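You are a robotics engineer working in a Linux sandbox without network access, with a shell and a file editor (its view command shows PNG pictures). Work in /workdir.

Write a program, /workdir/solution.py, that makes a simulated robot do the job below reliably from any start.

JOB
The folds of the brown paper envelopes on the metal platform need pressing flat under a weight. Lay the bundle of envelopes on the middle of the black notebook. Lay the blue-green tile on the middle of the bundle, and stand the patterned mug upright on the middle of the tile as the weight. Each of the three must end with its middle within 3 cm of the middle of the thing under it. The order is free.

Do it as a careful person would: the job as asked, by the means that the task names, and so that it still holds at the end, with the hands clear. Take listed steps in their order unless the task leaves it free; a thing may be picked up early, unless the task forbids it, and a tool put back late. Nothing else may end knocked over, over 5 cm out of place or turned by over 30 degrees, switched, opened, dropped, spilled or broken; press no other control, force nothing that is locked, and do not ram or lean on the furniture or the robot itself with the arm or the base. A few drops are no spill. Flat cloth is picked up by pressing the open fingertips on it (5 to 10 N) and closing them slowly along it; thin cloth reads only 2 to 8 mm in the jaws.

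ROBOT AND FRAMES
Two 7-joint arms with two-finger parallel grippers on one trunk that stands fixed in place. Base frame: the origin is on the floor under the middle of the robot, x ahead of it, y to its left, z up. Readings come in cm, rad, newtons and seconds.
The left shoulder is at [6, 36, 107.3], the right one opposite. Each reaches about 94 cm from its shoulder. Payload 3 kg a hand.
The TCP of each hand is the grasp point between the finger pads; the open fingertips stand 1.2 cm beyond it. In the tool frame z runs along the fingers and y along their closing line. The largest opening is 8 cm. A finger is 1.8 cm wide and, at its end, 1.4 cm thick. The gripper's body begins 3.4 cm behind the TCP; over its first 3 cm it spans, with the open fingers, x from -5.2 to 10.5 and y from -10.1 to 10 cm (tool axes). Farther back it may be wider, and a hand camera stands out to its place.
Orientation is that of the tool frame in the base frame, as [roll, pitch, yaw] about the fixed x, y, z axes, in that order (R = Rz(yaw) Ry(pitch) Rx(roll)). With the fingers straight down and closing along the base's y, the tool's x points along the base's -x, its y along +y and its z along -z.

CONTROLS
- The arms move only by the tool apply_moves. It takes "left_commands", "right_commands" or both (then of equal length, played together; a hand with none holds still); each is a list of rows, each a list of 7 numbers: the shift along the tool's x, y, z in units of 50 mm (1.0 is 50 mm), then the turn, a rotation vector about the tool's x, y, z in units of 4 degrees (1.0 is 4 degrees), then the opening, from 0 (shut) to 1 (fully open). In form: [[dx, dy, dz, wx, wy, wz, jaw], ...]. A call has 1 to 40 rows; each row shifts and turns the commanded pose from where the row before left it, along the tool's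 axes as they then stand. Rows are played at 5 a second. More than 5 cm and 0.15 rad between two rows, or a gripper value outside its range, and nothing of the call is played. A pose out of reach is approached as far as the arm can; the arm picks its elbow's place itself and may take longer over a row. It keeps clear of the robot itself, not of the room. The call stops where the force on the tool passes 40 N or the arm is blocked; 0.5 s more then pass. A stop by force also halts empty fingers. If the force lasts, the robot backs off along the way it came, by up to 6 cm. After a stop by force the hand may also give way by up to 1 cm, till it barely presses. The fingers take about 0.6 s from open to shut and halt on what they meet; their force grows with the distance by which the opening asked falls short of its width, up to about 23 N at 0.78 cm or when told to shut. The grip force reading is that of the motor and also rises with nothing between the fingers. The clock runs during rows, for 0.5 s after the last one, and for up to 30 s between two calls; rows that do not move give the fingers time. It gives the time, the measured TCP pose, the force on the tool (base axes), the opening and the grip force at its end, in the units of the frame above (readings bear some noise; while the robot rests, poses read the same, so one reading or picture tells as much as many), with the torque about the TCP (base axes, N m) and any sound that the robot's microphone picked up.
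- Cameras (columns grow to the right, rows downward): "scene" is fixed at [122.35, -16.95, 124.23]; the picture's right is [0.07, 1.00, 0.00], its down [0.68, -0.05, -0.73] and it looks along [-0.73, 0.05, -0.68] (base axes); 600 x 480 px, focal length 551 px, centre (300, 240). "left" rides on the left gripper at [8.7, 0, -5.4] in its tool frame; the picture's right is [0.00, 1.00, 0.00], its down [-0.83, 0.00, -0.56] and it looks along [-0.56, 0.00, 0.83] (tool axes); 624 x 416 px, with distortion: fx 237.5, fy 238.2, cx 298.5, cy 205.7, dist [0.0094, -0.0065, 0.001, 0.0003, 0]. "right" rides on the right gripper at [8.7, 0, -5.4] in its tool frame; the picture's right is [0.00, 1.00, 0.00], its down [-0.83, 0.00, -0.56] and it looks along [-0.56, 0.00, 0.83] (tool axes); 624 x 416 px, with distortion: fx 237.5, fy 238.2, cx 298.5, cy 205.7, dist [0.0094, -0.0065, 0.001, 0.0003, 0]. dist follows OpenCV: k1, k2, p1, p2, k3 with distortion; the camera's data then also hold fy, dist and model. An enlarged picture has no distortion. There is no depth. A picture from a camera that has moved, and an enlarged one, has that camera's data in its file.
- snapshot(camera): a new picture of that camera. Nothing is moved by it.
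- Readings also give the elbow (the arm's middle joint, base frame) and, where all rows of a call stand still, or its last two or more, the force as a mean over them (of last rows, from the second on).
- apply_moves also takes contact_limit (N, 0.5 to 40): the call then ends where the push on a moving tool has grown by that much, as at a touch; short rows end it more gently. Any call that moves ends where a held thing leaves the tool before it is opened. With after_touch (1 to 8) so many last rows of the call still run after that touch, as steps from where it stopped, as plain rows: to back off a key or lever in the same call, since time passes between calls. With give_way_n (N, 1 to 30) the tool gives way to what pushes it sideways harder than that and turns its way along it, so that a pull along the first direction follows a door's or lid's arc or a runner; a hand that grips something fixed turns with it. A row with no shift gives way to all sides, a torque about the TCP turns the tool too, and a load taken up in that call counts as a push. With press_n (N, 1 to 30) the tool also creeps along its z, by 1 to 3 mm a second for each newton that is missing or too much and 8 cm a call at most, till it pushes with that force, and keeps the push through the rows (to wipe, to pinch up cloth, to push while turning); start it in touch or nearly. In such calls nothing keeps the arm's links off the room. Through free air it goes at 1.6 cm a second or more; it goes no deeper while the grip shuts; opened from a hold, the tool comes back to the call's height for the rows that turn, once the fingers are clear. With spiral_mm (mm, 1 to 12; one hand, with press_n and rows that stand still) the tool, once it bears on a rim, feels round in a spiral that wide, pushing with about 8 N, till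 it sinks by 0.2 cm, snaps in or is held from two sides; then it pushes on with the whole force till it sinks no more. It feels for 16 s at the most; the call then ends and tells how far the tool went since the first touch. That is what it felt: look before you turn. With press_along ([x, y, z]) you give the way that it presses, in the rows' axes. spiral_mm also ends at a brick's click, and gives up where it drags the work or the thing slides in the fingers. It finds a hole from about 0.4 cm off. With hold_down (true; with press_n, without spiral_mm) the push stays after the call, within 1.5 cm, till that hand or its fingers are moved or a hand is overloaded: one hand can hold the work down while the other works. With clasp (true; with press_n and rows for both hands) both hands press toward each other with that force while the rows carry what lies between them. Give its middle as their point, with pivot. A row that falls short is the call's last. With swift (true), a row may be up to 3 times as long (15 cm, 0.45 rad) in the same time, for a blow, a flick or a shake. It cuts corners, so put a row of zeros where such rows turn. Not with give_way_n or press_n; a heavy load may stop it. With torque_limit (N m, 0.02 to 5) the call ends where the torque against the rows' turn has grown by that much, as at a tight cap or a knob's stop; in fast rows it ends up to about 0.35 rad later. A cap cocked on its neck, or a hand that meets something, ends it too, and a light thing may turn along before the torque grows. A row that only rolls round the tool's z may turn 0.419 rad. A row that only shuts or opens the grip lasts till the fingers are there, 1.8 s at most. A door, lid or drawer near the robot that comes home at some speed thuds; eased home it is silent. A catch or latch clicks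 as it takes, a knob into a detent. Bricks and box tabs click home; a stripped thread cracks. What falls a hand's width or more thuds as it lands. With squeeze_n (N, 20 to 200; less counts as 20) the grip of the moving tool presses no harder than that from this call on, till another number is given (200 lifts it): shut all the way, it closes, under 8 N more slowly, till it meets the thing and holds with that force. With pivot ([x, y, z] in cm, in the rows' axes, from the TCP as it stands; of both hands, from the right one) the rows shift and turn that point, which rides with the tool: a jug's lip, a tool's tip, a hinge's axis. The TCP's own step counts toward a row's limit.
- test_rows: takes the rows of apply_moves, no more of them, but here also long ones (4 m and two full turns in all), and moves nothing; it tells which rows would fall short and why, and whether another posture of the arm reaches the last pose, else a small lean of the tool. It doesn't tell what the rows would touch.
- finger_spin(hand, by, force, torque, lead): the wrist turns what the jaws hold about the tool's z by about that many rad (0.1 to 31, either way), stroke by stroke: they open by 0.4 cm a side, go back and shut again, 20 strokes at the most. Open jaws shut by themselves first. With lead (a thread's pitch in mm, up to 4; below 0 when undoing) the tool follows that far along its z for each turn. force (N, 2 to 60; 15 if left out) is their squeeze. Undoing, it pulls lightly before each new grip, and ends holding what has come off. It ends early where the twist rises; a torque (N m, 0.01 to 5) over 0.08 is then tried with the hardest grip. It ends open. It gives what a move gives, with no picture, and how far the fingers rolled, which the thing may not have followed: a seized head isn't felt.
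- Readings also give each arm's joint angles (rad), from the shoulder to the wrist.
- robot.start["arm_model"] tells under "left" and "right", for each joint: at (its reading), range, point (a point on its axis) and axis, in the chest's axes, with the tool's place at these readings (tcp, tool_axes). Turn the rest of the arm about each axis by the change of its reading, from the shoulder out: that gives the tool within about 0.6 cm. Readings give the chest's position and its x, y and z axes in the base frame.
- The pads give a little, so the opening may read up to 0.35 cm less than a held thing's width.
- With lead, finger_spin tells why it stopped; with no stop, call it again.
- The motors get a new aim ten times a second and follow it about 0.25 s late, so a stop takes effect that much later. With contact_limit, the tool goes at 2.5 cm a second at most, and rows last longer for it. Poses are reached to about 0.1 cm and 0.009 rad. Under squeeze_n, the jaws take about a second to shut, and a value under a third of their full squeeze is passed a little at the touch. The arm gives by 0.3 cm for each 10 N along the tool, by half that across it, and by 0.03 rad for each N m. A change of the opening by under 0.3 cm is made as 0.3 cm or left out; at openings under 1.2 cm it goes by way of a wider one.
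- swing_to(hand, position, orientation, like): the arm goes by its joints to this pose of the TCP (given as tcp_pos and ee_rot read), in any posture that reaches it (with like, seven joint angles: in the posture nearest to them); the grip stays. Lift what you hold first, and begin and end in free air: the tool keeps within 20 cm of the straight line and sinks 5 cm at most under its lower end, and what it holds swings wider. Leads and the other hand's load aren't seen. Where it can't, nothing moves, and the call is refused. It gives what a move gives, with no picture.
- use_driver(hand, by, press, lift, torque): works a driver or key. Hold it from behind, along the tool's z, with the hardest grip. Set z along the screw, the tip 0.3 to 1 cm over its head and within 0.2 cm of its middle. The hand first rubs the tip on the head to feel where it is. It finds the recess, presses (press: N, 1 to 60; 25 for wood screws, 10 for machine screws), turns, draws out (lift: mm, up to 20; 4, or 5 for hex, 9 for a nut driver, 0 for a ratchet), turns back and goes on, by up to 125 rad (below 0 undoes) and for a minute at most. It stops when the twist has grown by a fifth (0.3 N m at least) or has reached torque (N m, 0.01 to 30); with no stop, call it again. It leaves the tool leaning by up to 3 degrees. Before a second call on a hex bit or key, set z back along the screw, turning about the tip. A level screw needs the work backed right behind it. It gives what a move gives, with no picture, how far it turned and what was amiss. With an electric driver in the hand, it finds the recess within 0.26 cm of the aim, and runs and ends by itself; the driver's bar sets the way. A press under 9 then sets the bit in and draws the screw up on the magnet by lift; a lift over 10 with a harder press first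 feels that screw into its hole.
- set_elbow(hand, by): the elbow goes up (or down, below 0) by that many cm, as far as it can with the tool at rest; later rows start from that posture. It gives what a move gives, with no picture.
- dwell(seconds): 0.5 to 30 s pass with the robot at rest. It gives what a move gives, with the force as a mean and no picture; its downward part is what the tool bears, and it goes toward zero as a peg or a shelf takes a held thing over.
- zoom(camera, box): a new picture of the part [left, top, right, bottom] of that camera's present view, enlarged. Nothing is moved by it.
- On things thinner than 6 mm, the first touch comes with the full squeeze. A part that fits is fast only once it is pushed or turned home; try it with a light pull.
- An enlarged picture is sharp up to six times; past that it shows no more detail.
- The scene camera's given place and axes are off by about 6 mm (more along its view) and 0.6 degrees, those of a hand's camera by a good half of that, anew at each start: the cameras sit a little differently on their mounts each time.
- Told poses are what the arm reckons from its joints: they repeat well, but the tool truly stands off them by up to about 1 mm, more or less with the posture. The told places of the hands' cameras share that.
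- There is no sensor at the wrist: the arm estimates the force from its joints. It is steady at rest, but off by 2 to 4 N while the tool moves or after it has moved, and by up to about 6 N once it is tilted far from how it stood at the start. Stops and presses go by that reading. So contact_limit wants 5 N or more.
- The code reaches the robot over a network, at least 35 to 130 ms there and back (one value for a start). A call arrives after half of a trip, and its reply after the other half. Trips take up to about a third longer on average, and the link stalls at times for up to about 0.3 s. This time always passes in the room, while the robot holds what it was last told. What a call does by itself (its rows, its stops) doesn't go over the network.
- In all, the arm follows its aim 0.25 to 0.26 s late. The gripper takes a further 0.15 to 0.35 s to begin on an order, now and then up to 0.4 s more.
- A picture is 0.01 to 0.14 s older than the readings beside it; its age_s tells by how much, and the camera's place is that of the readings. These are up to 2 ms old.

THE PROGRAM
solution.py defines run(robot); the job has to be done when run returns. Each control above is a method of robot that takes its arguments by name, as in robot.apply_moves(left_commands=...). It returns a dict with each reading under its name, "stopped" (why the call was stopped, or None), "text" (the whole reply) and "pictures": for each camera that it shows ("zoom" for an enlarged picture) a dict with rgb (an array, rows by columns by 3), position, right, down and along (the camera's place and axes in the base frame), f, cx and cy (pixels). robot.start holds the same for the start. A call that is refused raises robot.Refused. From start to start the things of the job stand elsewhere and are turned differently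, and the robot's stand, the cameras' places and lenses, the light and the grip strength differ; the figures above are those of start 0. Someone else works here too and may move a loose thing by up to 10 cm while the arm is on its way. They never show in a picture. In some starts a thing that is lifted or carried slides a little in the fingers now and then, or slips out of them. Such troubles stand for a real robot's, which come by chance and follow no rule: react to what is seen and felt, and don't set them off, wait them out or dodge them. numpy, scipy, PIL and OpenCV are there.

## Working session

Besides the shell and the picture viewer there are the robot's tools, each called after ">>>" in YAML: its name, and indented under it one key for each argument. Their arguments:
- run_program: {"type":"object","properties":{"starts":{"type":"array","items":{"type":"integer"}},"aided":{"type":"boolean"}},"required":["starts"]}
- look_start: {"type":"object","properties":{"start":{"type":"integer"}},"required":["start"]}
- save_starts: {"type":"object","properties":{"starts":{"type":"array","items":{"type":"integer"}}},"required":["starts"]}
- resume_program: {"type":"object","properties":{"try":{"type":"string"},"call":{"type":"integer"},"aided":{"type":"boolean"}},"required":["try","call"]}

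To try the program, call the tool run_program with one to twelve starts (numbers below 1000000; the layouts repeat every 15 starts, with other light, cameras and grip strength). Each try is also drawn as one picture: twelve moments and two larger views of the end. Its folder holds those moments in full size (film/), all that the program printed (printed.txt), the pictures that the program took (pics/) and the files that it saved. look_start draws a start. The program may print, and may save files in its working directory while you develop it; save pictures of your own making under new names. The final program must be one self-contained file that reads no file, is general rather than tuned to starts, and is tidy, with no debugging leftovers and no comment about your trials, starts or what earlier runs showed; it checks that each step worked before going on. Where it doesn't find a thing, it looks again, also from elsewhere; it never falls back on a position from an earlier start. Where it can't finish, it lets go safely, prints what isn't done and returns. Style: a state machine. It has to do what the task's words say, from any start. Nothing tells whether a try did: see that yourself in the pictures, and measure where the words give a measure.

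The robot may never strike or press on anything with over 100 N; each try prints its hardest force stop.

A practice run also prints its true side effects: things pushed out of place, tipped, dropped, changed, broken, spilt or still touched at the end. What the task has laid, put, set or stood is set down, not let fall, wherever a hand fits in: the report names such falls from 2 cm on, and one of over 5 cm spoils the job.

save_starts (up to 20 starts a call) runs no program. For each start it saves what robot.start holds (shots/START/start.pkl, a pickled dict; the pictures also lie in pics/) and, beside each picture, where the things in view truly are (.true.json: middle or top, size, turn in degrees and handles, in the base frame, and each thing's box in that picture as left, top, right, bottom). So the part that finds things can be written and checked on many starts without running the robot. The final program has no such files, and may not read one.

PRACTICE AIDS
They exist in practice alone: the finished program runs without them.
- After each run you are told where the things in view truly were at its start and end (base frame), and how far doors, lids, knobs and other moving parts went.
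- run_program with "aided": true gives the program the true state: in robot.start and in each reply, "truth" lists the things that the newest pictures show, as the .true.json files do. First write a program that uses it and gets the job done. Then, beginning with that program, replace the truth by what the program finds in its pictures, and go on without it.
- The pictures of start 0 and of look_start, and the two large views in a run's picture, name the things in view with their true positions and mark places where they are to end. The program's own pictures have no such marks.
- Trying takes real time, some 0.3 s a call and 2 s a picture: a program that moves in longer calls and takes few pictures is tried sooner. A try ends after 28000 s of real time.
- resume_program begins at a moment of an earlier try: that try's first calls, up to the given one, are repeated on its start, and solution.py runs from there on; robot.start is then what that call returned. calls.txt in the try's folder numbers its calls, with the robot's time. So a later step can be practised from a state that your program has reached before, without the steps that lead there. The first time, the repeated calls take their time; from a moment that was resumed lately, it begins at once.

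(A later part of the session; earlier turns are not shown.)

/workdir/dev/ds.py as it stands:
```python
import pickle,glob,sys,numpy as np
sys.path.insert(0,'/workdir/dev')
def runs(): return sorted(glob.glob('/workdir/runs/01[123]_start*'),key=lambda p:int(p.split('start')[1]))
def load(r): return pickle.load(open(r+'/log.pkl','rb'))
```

```bash
cd /workdir && python3 - <<'E'
import sys; sys.path.insert(0,'dev')
import ds, numpy as np
np.set_printoptions(precision=2,suppress=True,linewidth=200)
R=ds.runs(); print(R)
L=ds.load(R[0])
for i,e in enumerate(L): print(i,e['state'],e['names'],e['close'])
e=L[1]
for c,p in e['pics'].items(): print(c,{k:(v.shape if k=='rgb' else v) for k,v in p.items()})
for k,t in e['truth'].items(): print(t)
print(e['readings'].keys())
print(sum(len(ds.load(r)) for r in R))
E
du -sh runs; df -h . | tail -1; free -g
```

```text
['/workdir/runs/012_start0', '/workdir/runs/011_start1', '/workdir/runs/012_start2', '/workdir/runs/012_start3', '/workdir/runs/012_start4', '/workdir/runs/012_start5', '/workdir/runs/012_start6', '/workdir/runs/012_start7', '/workdir/runs/012_start8', '/workdir/runs/013_start9', '/workdir/runs/013_start10', '/workdir/runs/013_start11', '/workdir/runs/013_start12', '/workdir/runs/013_start13', '/workdir/runs/013_start14']
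0 find_platform platform ()
1 survey ('notebook', 'bundle', 'tile', 'mug') None
2 approach ('notebook', 'bundle', 'tile', 'mug') ('right',)
3 approach ('notebook', 'bundle', 'tile', 'mug') ('right',)
4 approach ('notebook', 'bundle', 'tile', 'mug') ('right',)
5 survey ('notebook', 'bundle', 'tile', 'mug') None
6 approach ('notebook', 'bundle', 'tile', 'mug') ('left', 'right')
7 approach ('notebook', 'bundle', 'tile', 'mug') ('left', 'right')
8 approach ('notebook', 'bundle', 'tile', 'mug') ('left', 'right')
9 approach ('notebook', 'bundle', 'tile', 'mug') ('left', 'right')
10 carry ('notebook',) ()
11 carry ('notebook',) ()
12 carry ('notebook',) ()
13 survey ('notebook', 'bundle', 'tile', 'mug') None
14 approach ('notebook', 'bundle', 'tile', 'mug') ('right',)
15 approach ('notebook', 'bundle', 'tile', 'mug') ('right',)
16 approach ('notebook', 'bundle', 'tile', 'mug') ('right',)
17 approach ('notebook', 'bundle', 'tile', 'mug') ('right',)
18 carry ('notebook', 'bundle') ()
19 carry ('notebook', 'bundle') ()
20 carry ('notebook', 'bundle') ()
21 carry ('notebook', 'bundle') ()
22 survey ('notebook', 'bundle', 'tile', 'mug') None
23 approach ('notebook', 'bundle', 'tile', 'mug') ('left',)
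24 approach ('notebook', 'bundle', 'tile', 'mug') ('left',)
25 approach ('notebook', 'bundle', 'tile', 'mug') ('left',)
26 approach ('notebook', 'bundle', 'tile', 'mug') ('left',)
27 carry ('notebook', 'bundle', 'tile') ()
28 carry ('notebook', 'bundle', 'tile') ()
29 survey ('notebook', 'bundle', 'tile', 'mug') None
left {'position': array([38.4 ,  8.64, 96.77]), 'right': array([-0.5 ,  0.86,  0.01]), 'down': array([0.8 , 0.46, 0.39]), 'along': array([ 0.33,  0.2 , -0.92]), 'f': 237.5, 'cx': 298.5, 'cy': 205.7, 'fy': 238.2, 'dist': array([ 0.01, -0.01,  0.  ,  0.  ,  0.  ]), 'model': 'radial', 'age_s': 0.038, 'rgb': (416, 624, 3)}
right {'position': array([ 55.38, -20.78,  96.86]), 'right': array([-0.49,  0.87,  0.  ]), 'down': array([0.8 , 0.45, 0.39]), 'along': array([ 0.34,  0.2 , -0.92]), 'f': 237.5, 'cx': 298.5, 'cy': 205.7, 'fy': 238.2, 'dist': array([ 0.01, -0.01,  0.  ,  0.  ,  0.  ]), 'model': 'radial', 'age_s': 0.036, 'rgb': (416, 624, 3)}
scene {'position': array([122.35, -16.95, 124.23]), 'right': array([0.07, 1.  , 0.  ]), 'down': array([ 0.68, -0.05, -0.73]), 'along': array([-0.73,  0.05, -0.68]), 'f': 551.1, 'cx': 300.0, 'cy': 240.0, 'age_s': 0.088, 'rgb': (480, 600, 3)}
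{'name': 'bundle of envelopes', 'centre': [64.3, -8.5, 57.5], 'size': [22.4, 11.4, 1.4], 'yaw': 45.0, 'tilt': 0, 'foot_top_z': [56.8, 58.2]}
{'name': 'notebook', 'centre': [53.7, 8.4, 57.5], 'size': [15.5, 21.0, 1.3], 'yaw': 45.0, 'tilt': 0, 'foot_top_z': [56.8, 58.1]}
{'name': 'glazed tile', 'centre': [78.7, -24.9, 57.2], 'size': [15.0, 7.5, 0.8], 'yaw': 45.0, 'tilt': 0, 'foot_top_z': [56.8, 57.6]}
{'name': 'patterned mug', 'centre': [40.2, 21.9, 62.1], 'size': [12.5, 8.6, 10.5], 'yaw': 127.0, 'tilt': 0, 'foot_top_z': [56.8, 67.4], 'handles': [[36.8, 26.3, 62.8]]}
dict_keys(['stopped', 'text', 't', 'left_tcp_pos', 'left_ee_rot', 'left_ft_force', 'left_wrist_torque', 'left_gripper_width', 'left_gripper_force', 'left_joint angles', 'left_elbow', 'right_tcp_pos', 'right_ee_rot', 'right_ft_force', 'right_wrist_torque', 'right_gripper_width', 'right_gripper_force', 'right_joint angles', 'right_elbow', "left joints allow a turn about the tool's z of", "right joints allow a turn about the tool's z of", 'chest position', 'chest axes'])
436
1.8G	runs
/dev/vda        252G  3.2G   78G   4% /
               total        used        free      shared  buff/cache   available
Mem:               3           0           2           0           1           3
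Swap:              0           0           0
```

```bash
cd /workdir && mkdir -p tmp && python3 - <<'E'
import sys; sys.path.insert(0,'dev')
import ds, numpy as np, cv2
R=ds.runs()
ims=[]
for r in R:
    L=ds.load(r); e=L[0]
    ims.append(cv2.resize(e['pics']['left']['rgb'],(468,312),interpolation=cv2.INTER_AREA))
ims.append(ims[0]*0)
M=np.vstack([np.hstack(ims[i*4:i*4+4]) for i in range(4)])
cv2.imwrite('tmp/m1.png',M[...,::-1])
ims=[]
for r in R:
    L=ds.load(r); e=L[1]
    ims.append(cv2.resize(e['pics']['right']['rgb'],(468,312),interpolation=cv2.INTER_AREA))
ims.append(ims[0]*0)
M=np.vstack([np.hstack(ims[i*4:i*4+4]) for i in range(4)])
cv2.imwrite('tmp/m2.png',M[...,::-1])
E
```

```text
(no output)
```

View /workdir/tmp/m1.png

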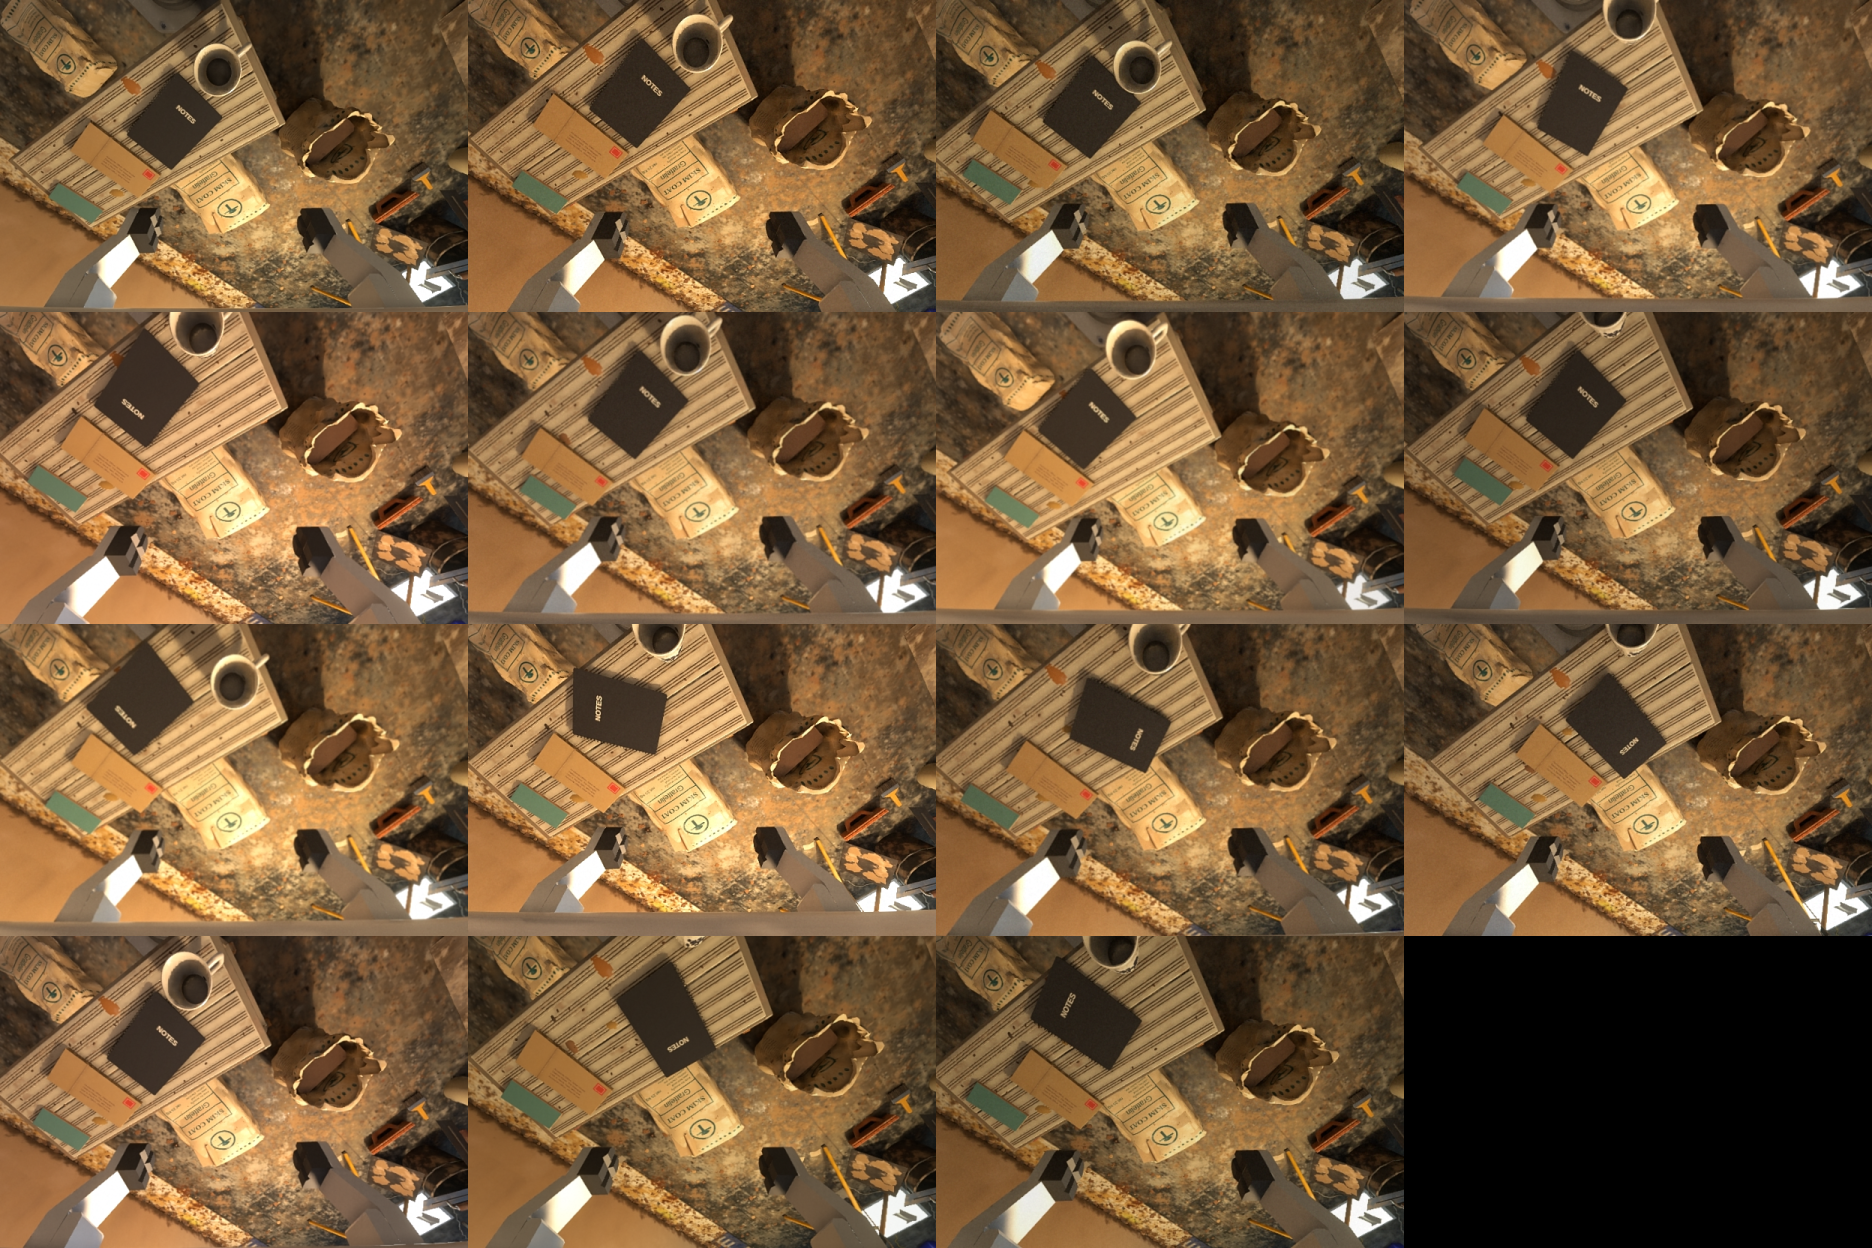

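View /workdir/tmp/m2.png

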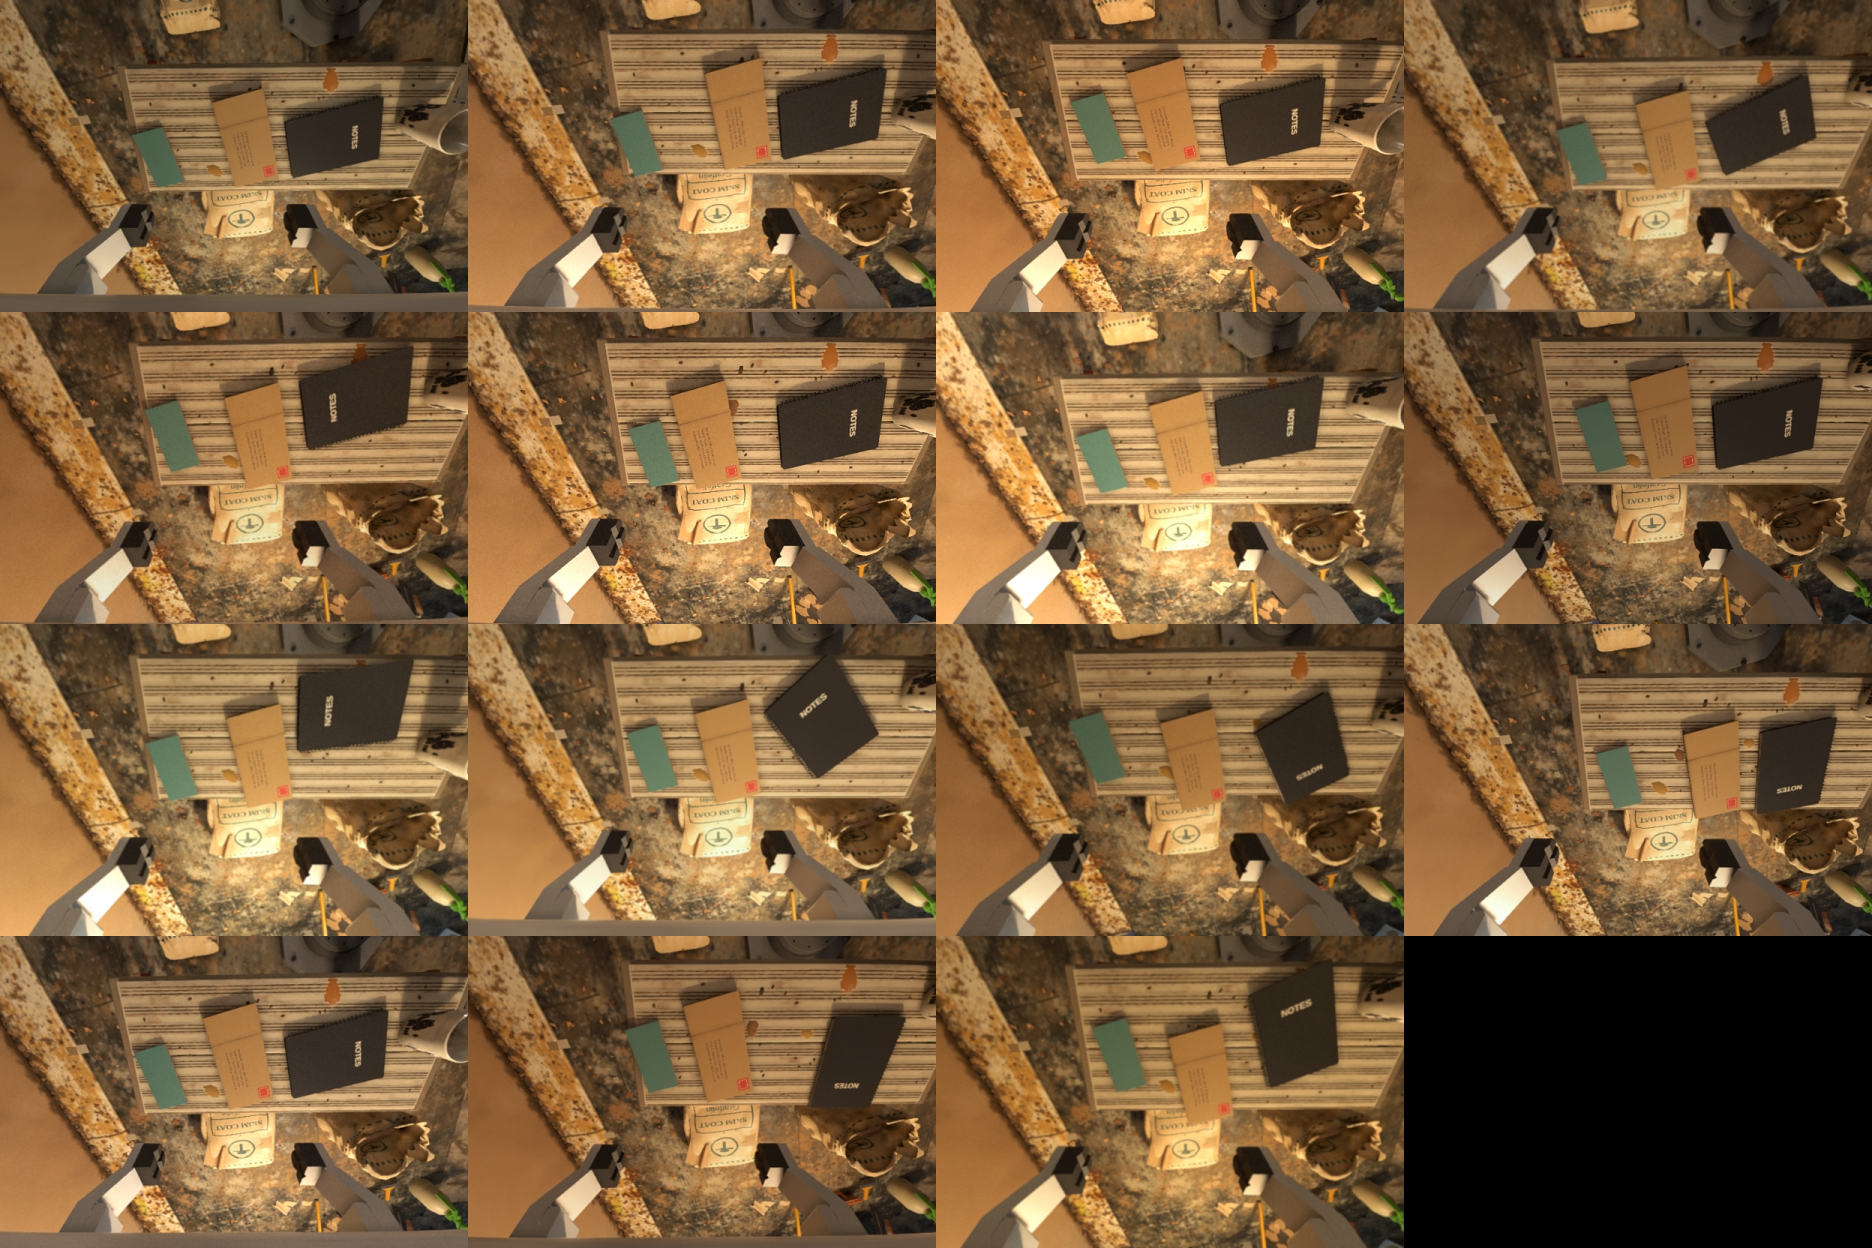

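```bash
cd /workdir && python3 - <<'E'
import sys; sys.path.insert(0,'dev')
import ds, numpy as np, cv2
R=ds.runs()
L=ds.load(R[0])
sel=[(7,'left'),(7,'right'),(9,'left'),(15,'right'),(17,'right'),(24,'left'),(26,'left'),(29,'left'),(22,'right')]
ims=[L[i]['pics'][c]['rgb'] for i,c in sel]
M=np.vstack([np.hstack(ims[i*3:i*3+3]) for i in range(3)])
cv2.imwrite('tmp/m1.png',M[...,::-1])
ims=[]
for r in R[:12]:
    L=ds.load(r)
    for i,c in ((1,'right'),):
        im=L[i]['pics'][c]['rgb'][240:380,140:460]
        ims.append(cv2.resize(im,None,fx=2,fy=2,interpolation=cv2.INTER_CUBIC))
M=np.vstack([np.hstack(ims[i*3:i*3+3]) for i in range(4)])
cv2.imwrite('tmp/m2.png',M[...,::-1])
E
```

```text
(no output)
```

View /workdir/tmp/m1.png

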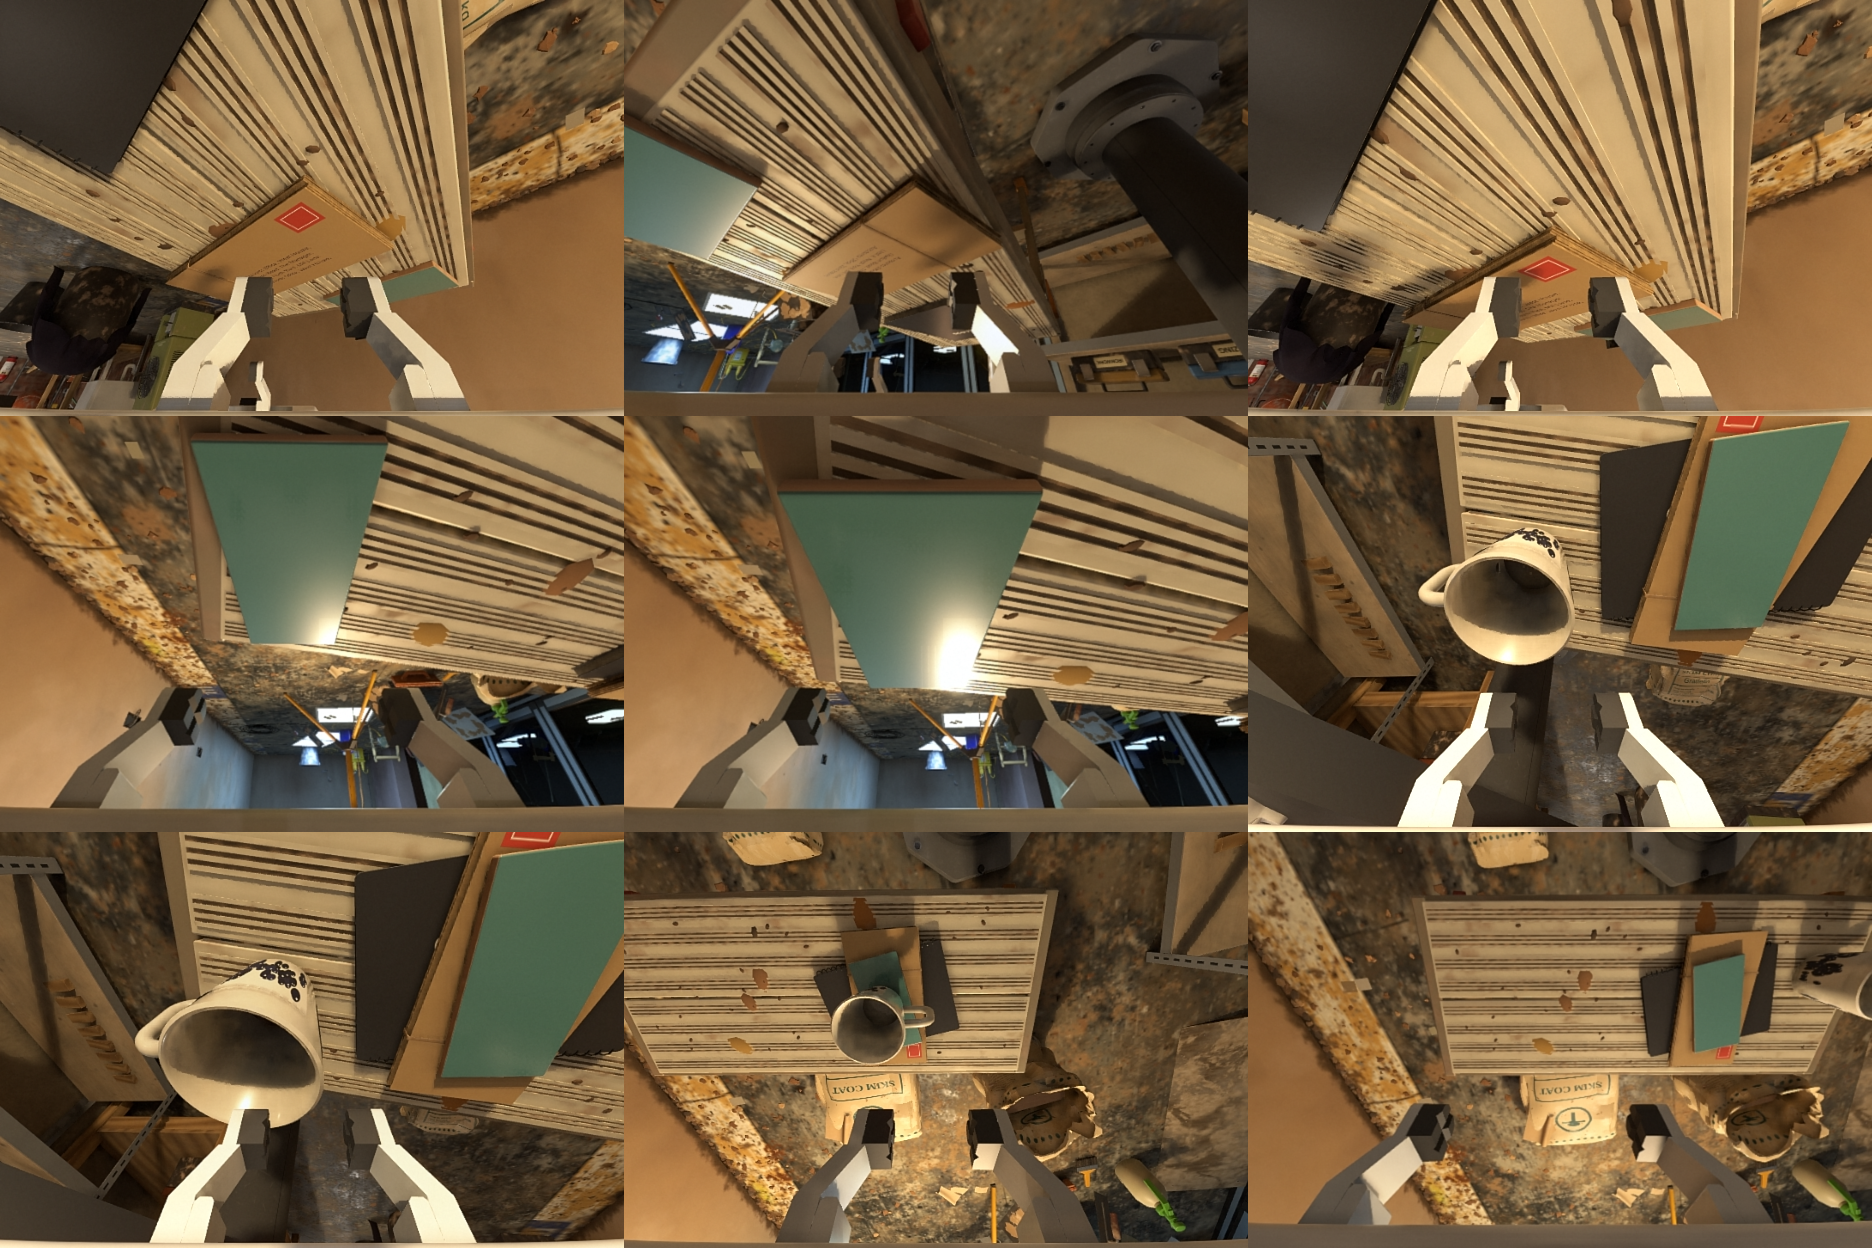

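View /workdir/tmp/m2.png

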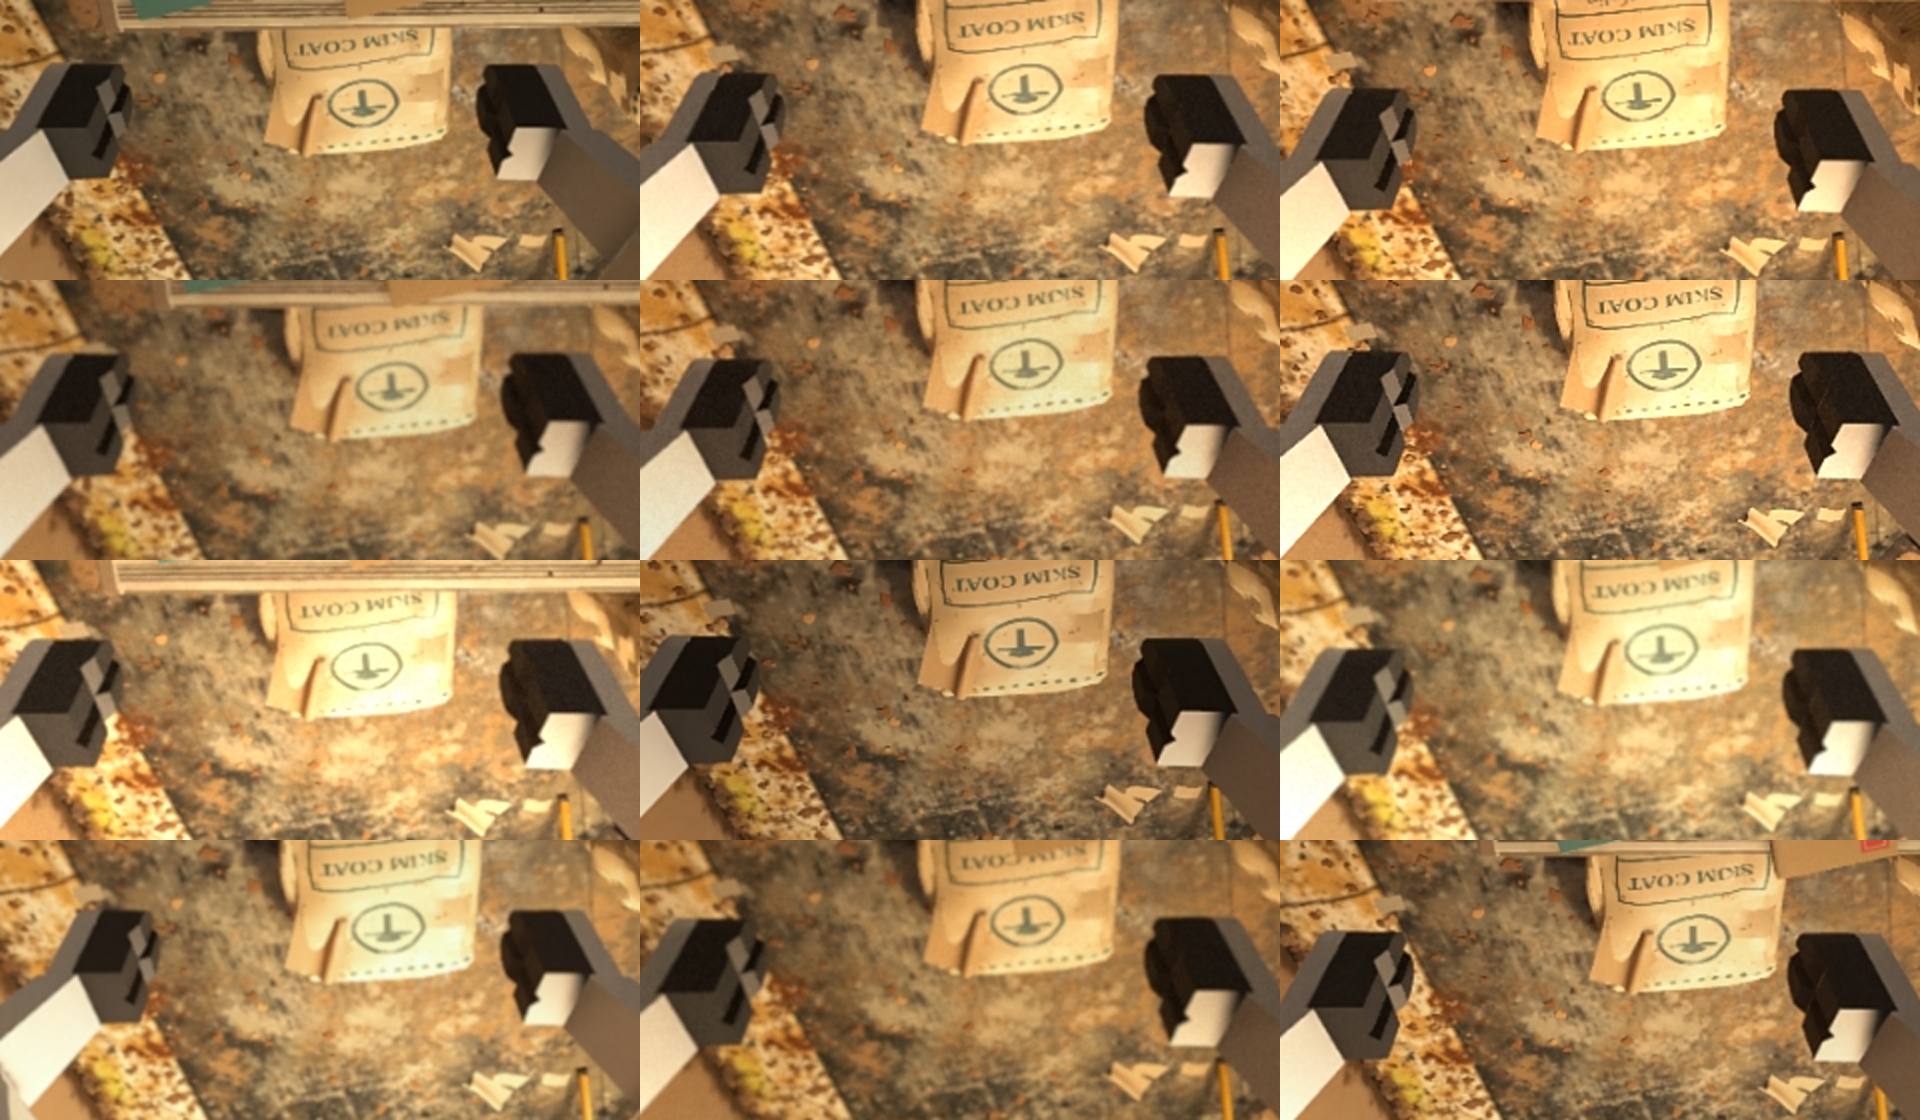

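```bash
cd /workdir && python3 - <<'E'
import sys; sys.path.insert(0,'dev')
import ds, numpy as np, cv2
np.set_printoptions(precision=2,suppress=True,linewidth=200)
R=ds.runs()
ims=[]
for s,r in enumerate(R):
    L=ds.load(r)
    e=next(e for e in L if e['state']=='carry')
    p=e['pics']['scene']; print(s,p['position'],p['f'],[ (c,e['pics'][c]['f'],e['pics'][c]['cx'],e['pics'][c]['cy']) for c in ('left','right')])
    ims.append(cv2.resize(p['rgb'],(450,360),interpolation=cv2.INTER_AREA))
    # moves
    prev=None
    for i,e in enumerate(L):
        if prev is not None:
            for n in e['things']:
                if n in prev['things']:
                    d=np.hypot(*(e['things'][n]-prev['things'][n])[:2,3])
                    if d>1 and e['state']=='approach': print('    moved',n,i,e['state'],e['close'],round(d,1),[ (np.array(e['readings'][h+'_tcp_pos'])-prev['things'][n][:3,3]) for h in ('left','right')])
        prev=e
ims.append(ims[0]*0)
M=np.vstack([np.hstack(ims[i*4:i*4+4]) for i in range(4)])
cv2.imwrite('tmp/m1.png',M[...,::-1])
E
```

```text
0 [122.35 -16.95 124.23] 551.1 [('left', 237.5, 298.5, 205.7), ('right', 237.5, 298.5, 205.7)]
    moved bundle 4 approach ('right',) 8.1 [array([-16.34,  54.51,  31.91]), array([-0.04, -0.02,  6.16])]
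1 [ 85.09 -41.1  143.09] 427.8 [('left', 237.5, 298.5, 205.7), ('right', 237.5, 298.5, 205.7)]
2 [120.3  -35.65 165.36] 618.5 [('left', 237.5, 298.5, 205.7), ('right', 237.5, 298.5, 205.7)]
3 [117.6  -59.06 156.53] 615.5 [('left', 237.5, 298.5, 205.7), ('right', 237.5, 298.5, 205.7)]
    moved bundle 4 approach ('left', 'right') 7.9 [array([ 3.92, 12.53,  4.97]), array([ -3.83, -12.62,   4.92])]
4 [109.81 -35.45 121.92] 478.5 [('left', 237.5, 298.5, 205.7), ('right', 237.5, 298.5, 205.7)]
    moved tile 11 approach ('right',) 8.2 [array([-21.19,  71.52,  31.95]), array([0.03, 0.01, 4.78])]
5 [125.36  45.07 158.45] 659.4 [('left', 237.5, 298.5, 205.7), ('right', 237.5, 298.5, 205.7)]
6 [ 19.07  64.99 128.81] 659.4 [('left', 237.5, 298.5, 205.7), ('right', 237.5, 298.5, 205.7)]
    moved bundle 4 approach ('left', 'right') 6.7 [array([ 3.89, 12.53,  4.94]), array([ -3.88, -12.46,   4.9 ])]
7 [116.24 -23.35 116.35] 523.6 [('left', 237.5, 298.5, 205.7), ('right', 237.5, 298.5, 205.7)]
8 [ 92.08 -37.71 139.35] 428.9 [('left', 237.5, 298.5, 205.7), ('right', 237.5, 298.5, 205.7)]
9 [ 18.48 -67.01 120.63] 504.9 [('left', 237.5, 298.5, 205.7), ('right', 237.5, 298.5, 205.7)]
    moved bundle 4 approach ('left', 'right') 7.3 [array([ 3.88, 12.47,  4.87]), array([ -3.93, -12.5 ,   4.91])]
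10 [ 88.49  59.93 128.77] 518.0 [('left', 237.5, 298.5, 205.7), ('right', 237.5, 298.5, 205.7)]
    moved bundle 4 approach ('left', 'right') 7.3 [array([ 3.94, 12.44,  4.94]), array([ -3.88, -12.53,   4.93])]
11 [ 14.3  -59.36 121.34] 651.7 [('left', 237.5, 298.5, 205.7), ('right', 237.5, 298.5, 205.7)]
12 [105.12 -50.58 122.09] 465.9 [('left', 237.5, 298.5, 205.7), ('right', 237.5, 298.5, 205.7)]
13 [120.47  -3.65 127.69] 569.1 [('left', 237.5, 298.5, 205.7), ('right', 237.5, 298.5, 205.7)]
14 [ 87.   -39.08 139.49] 447.1 [('left', 237.5, 298.5, 205.7), ('right', 237.5, 298.5, 205.7)]
```

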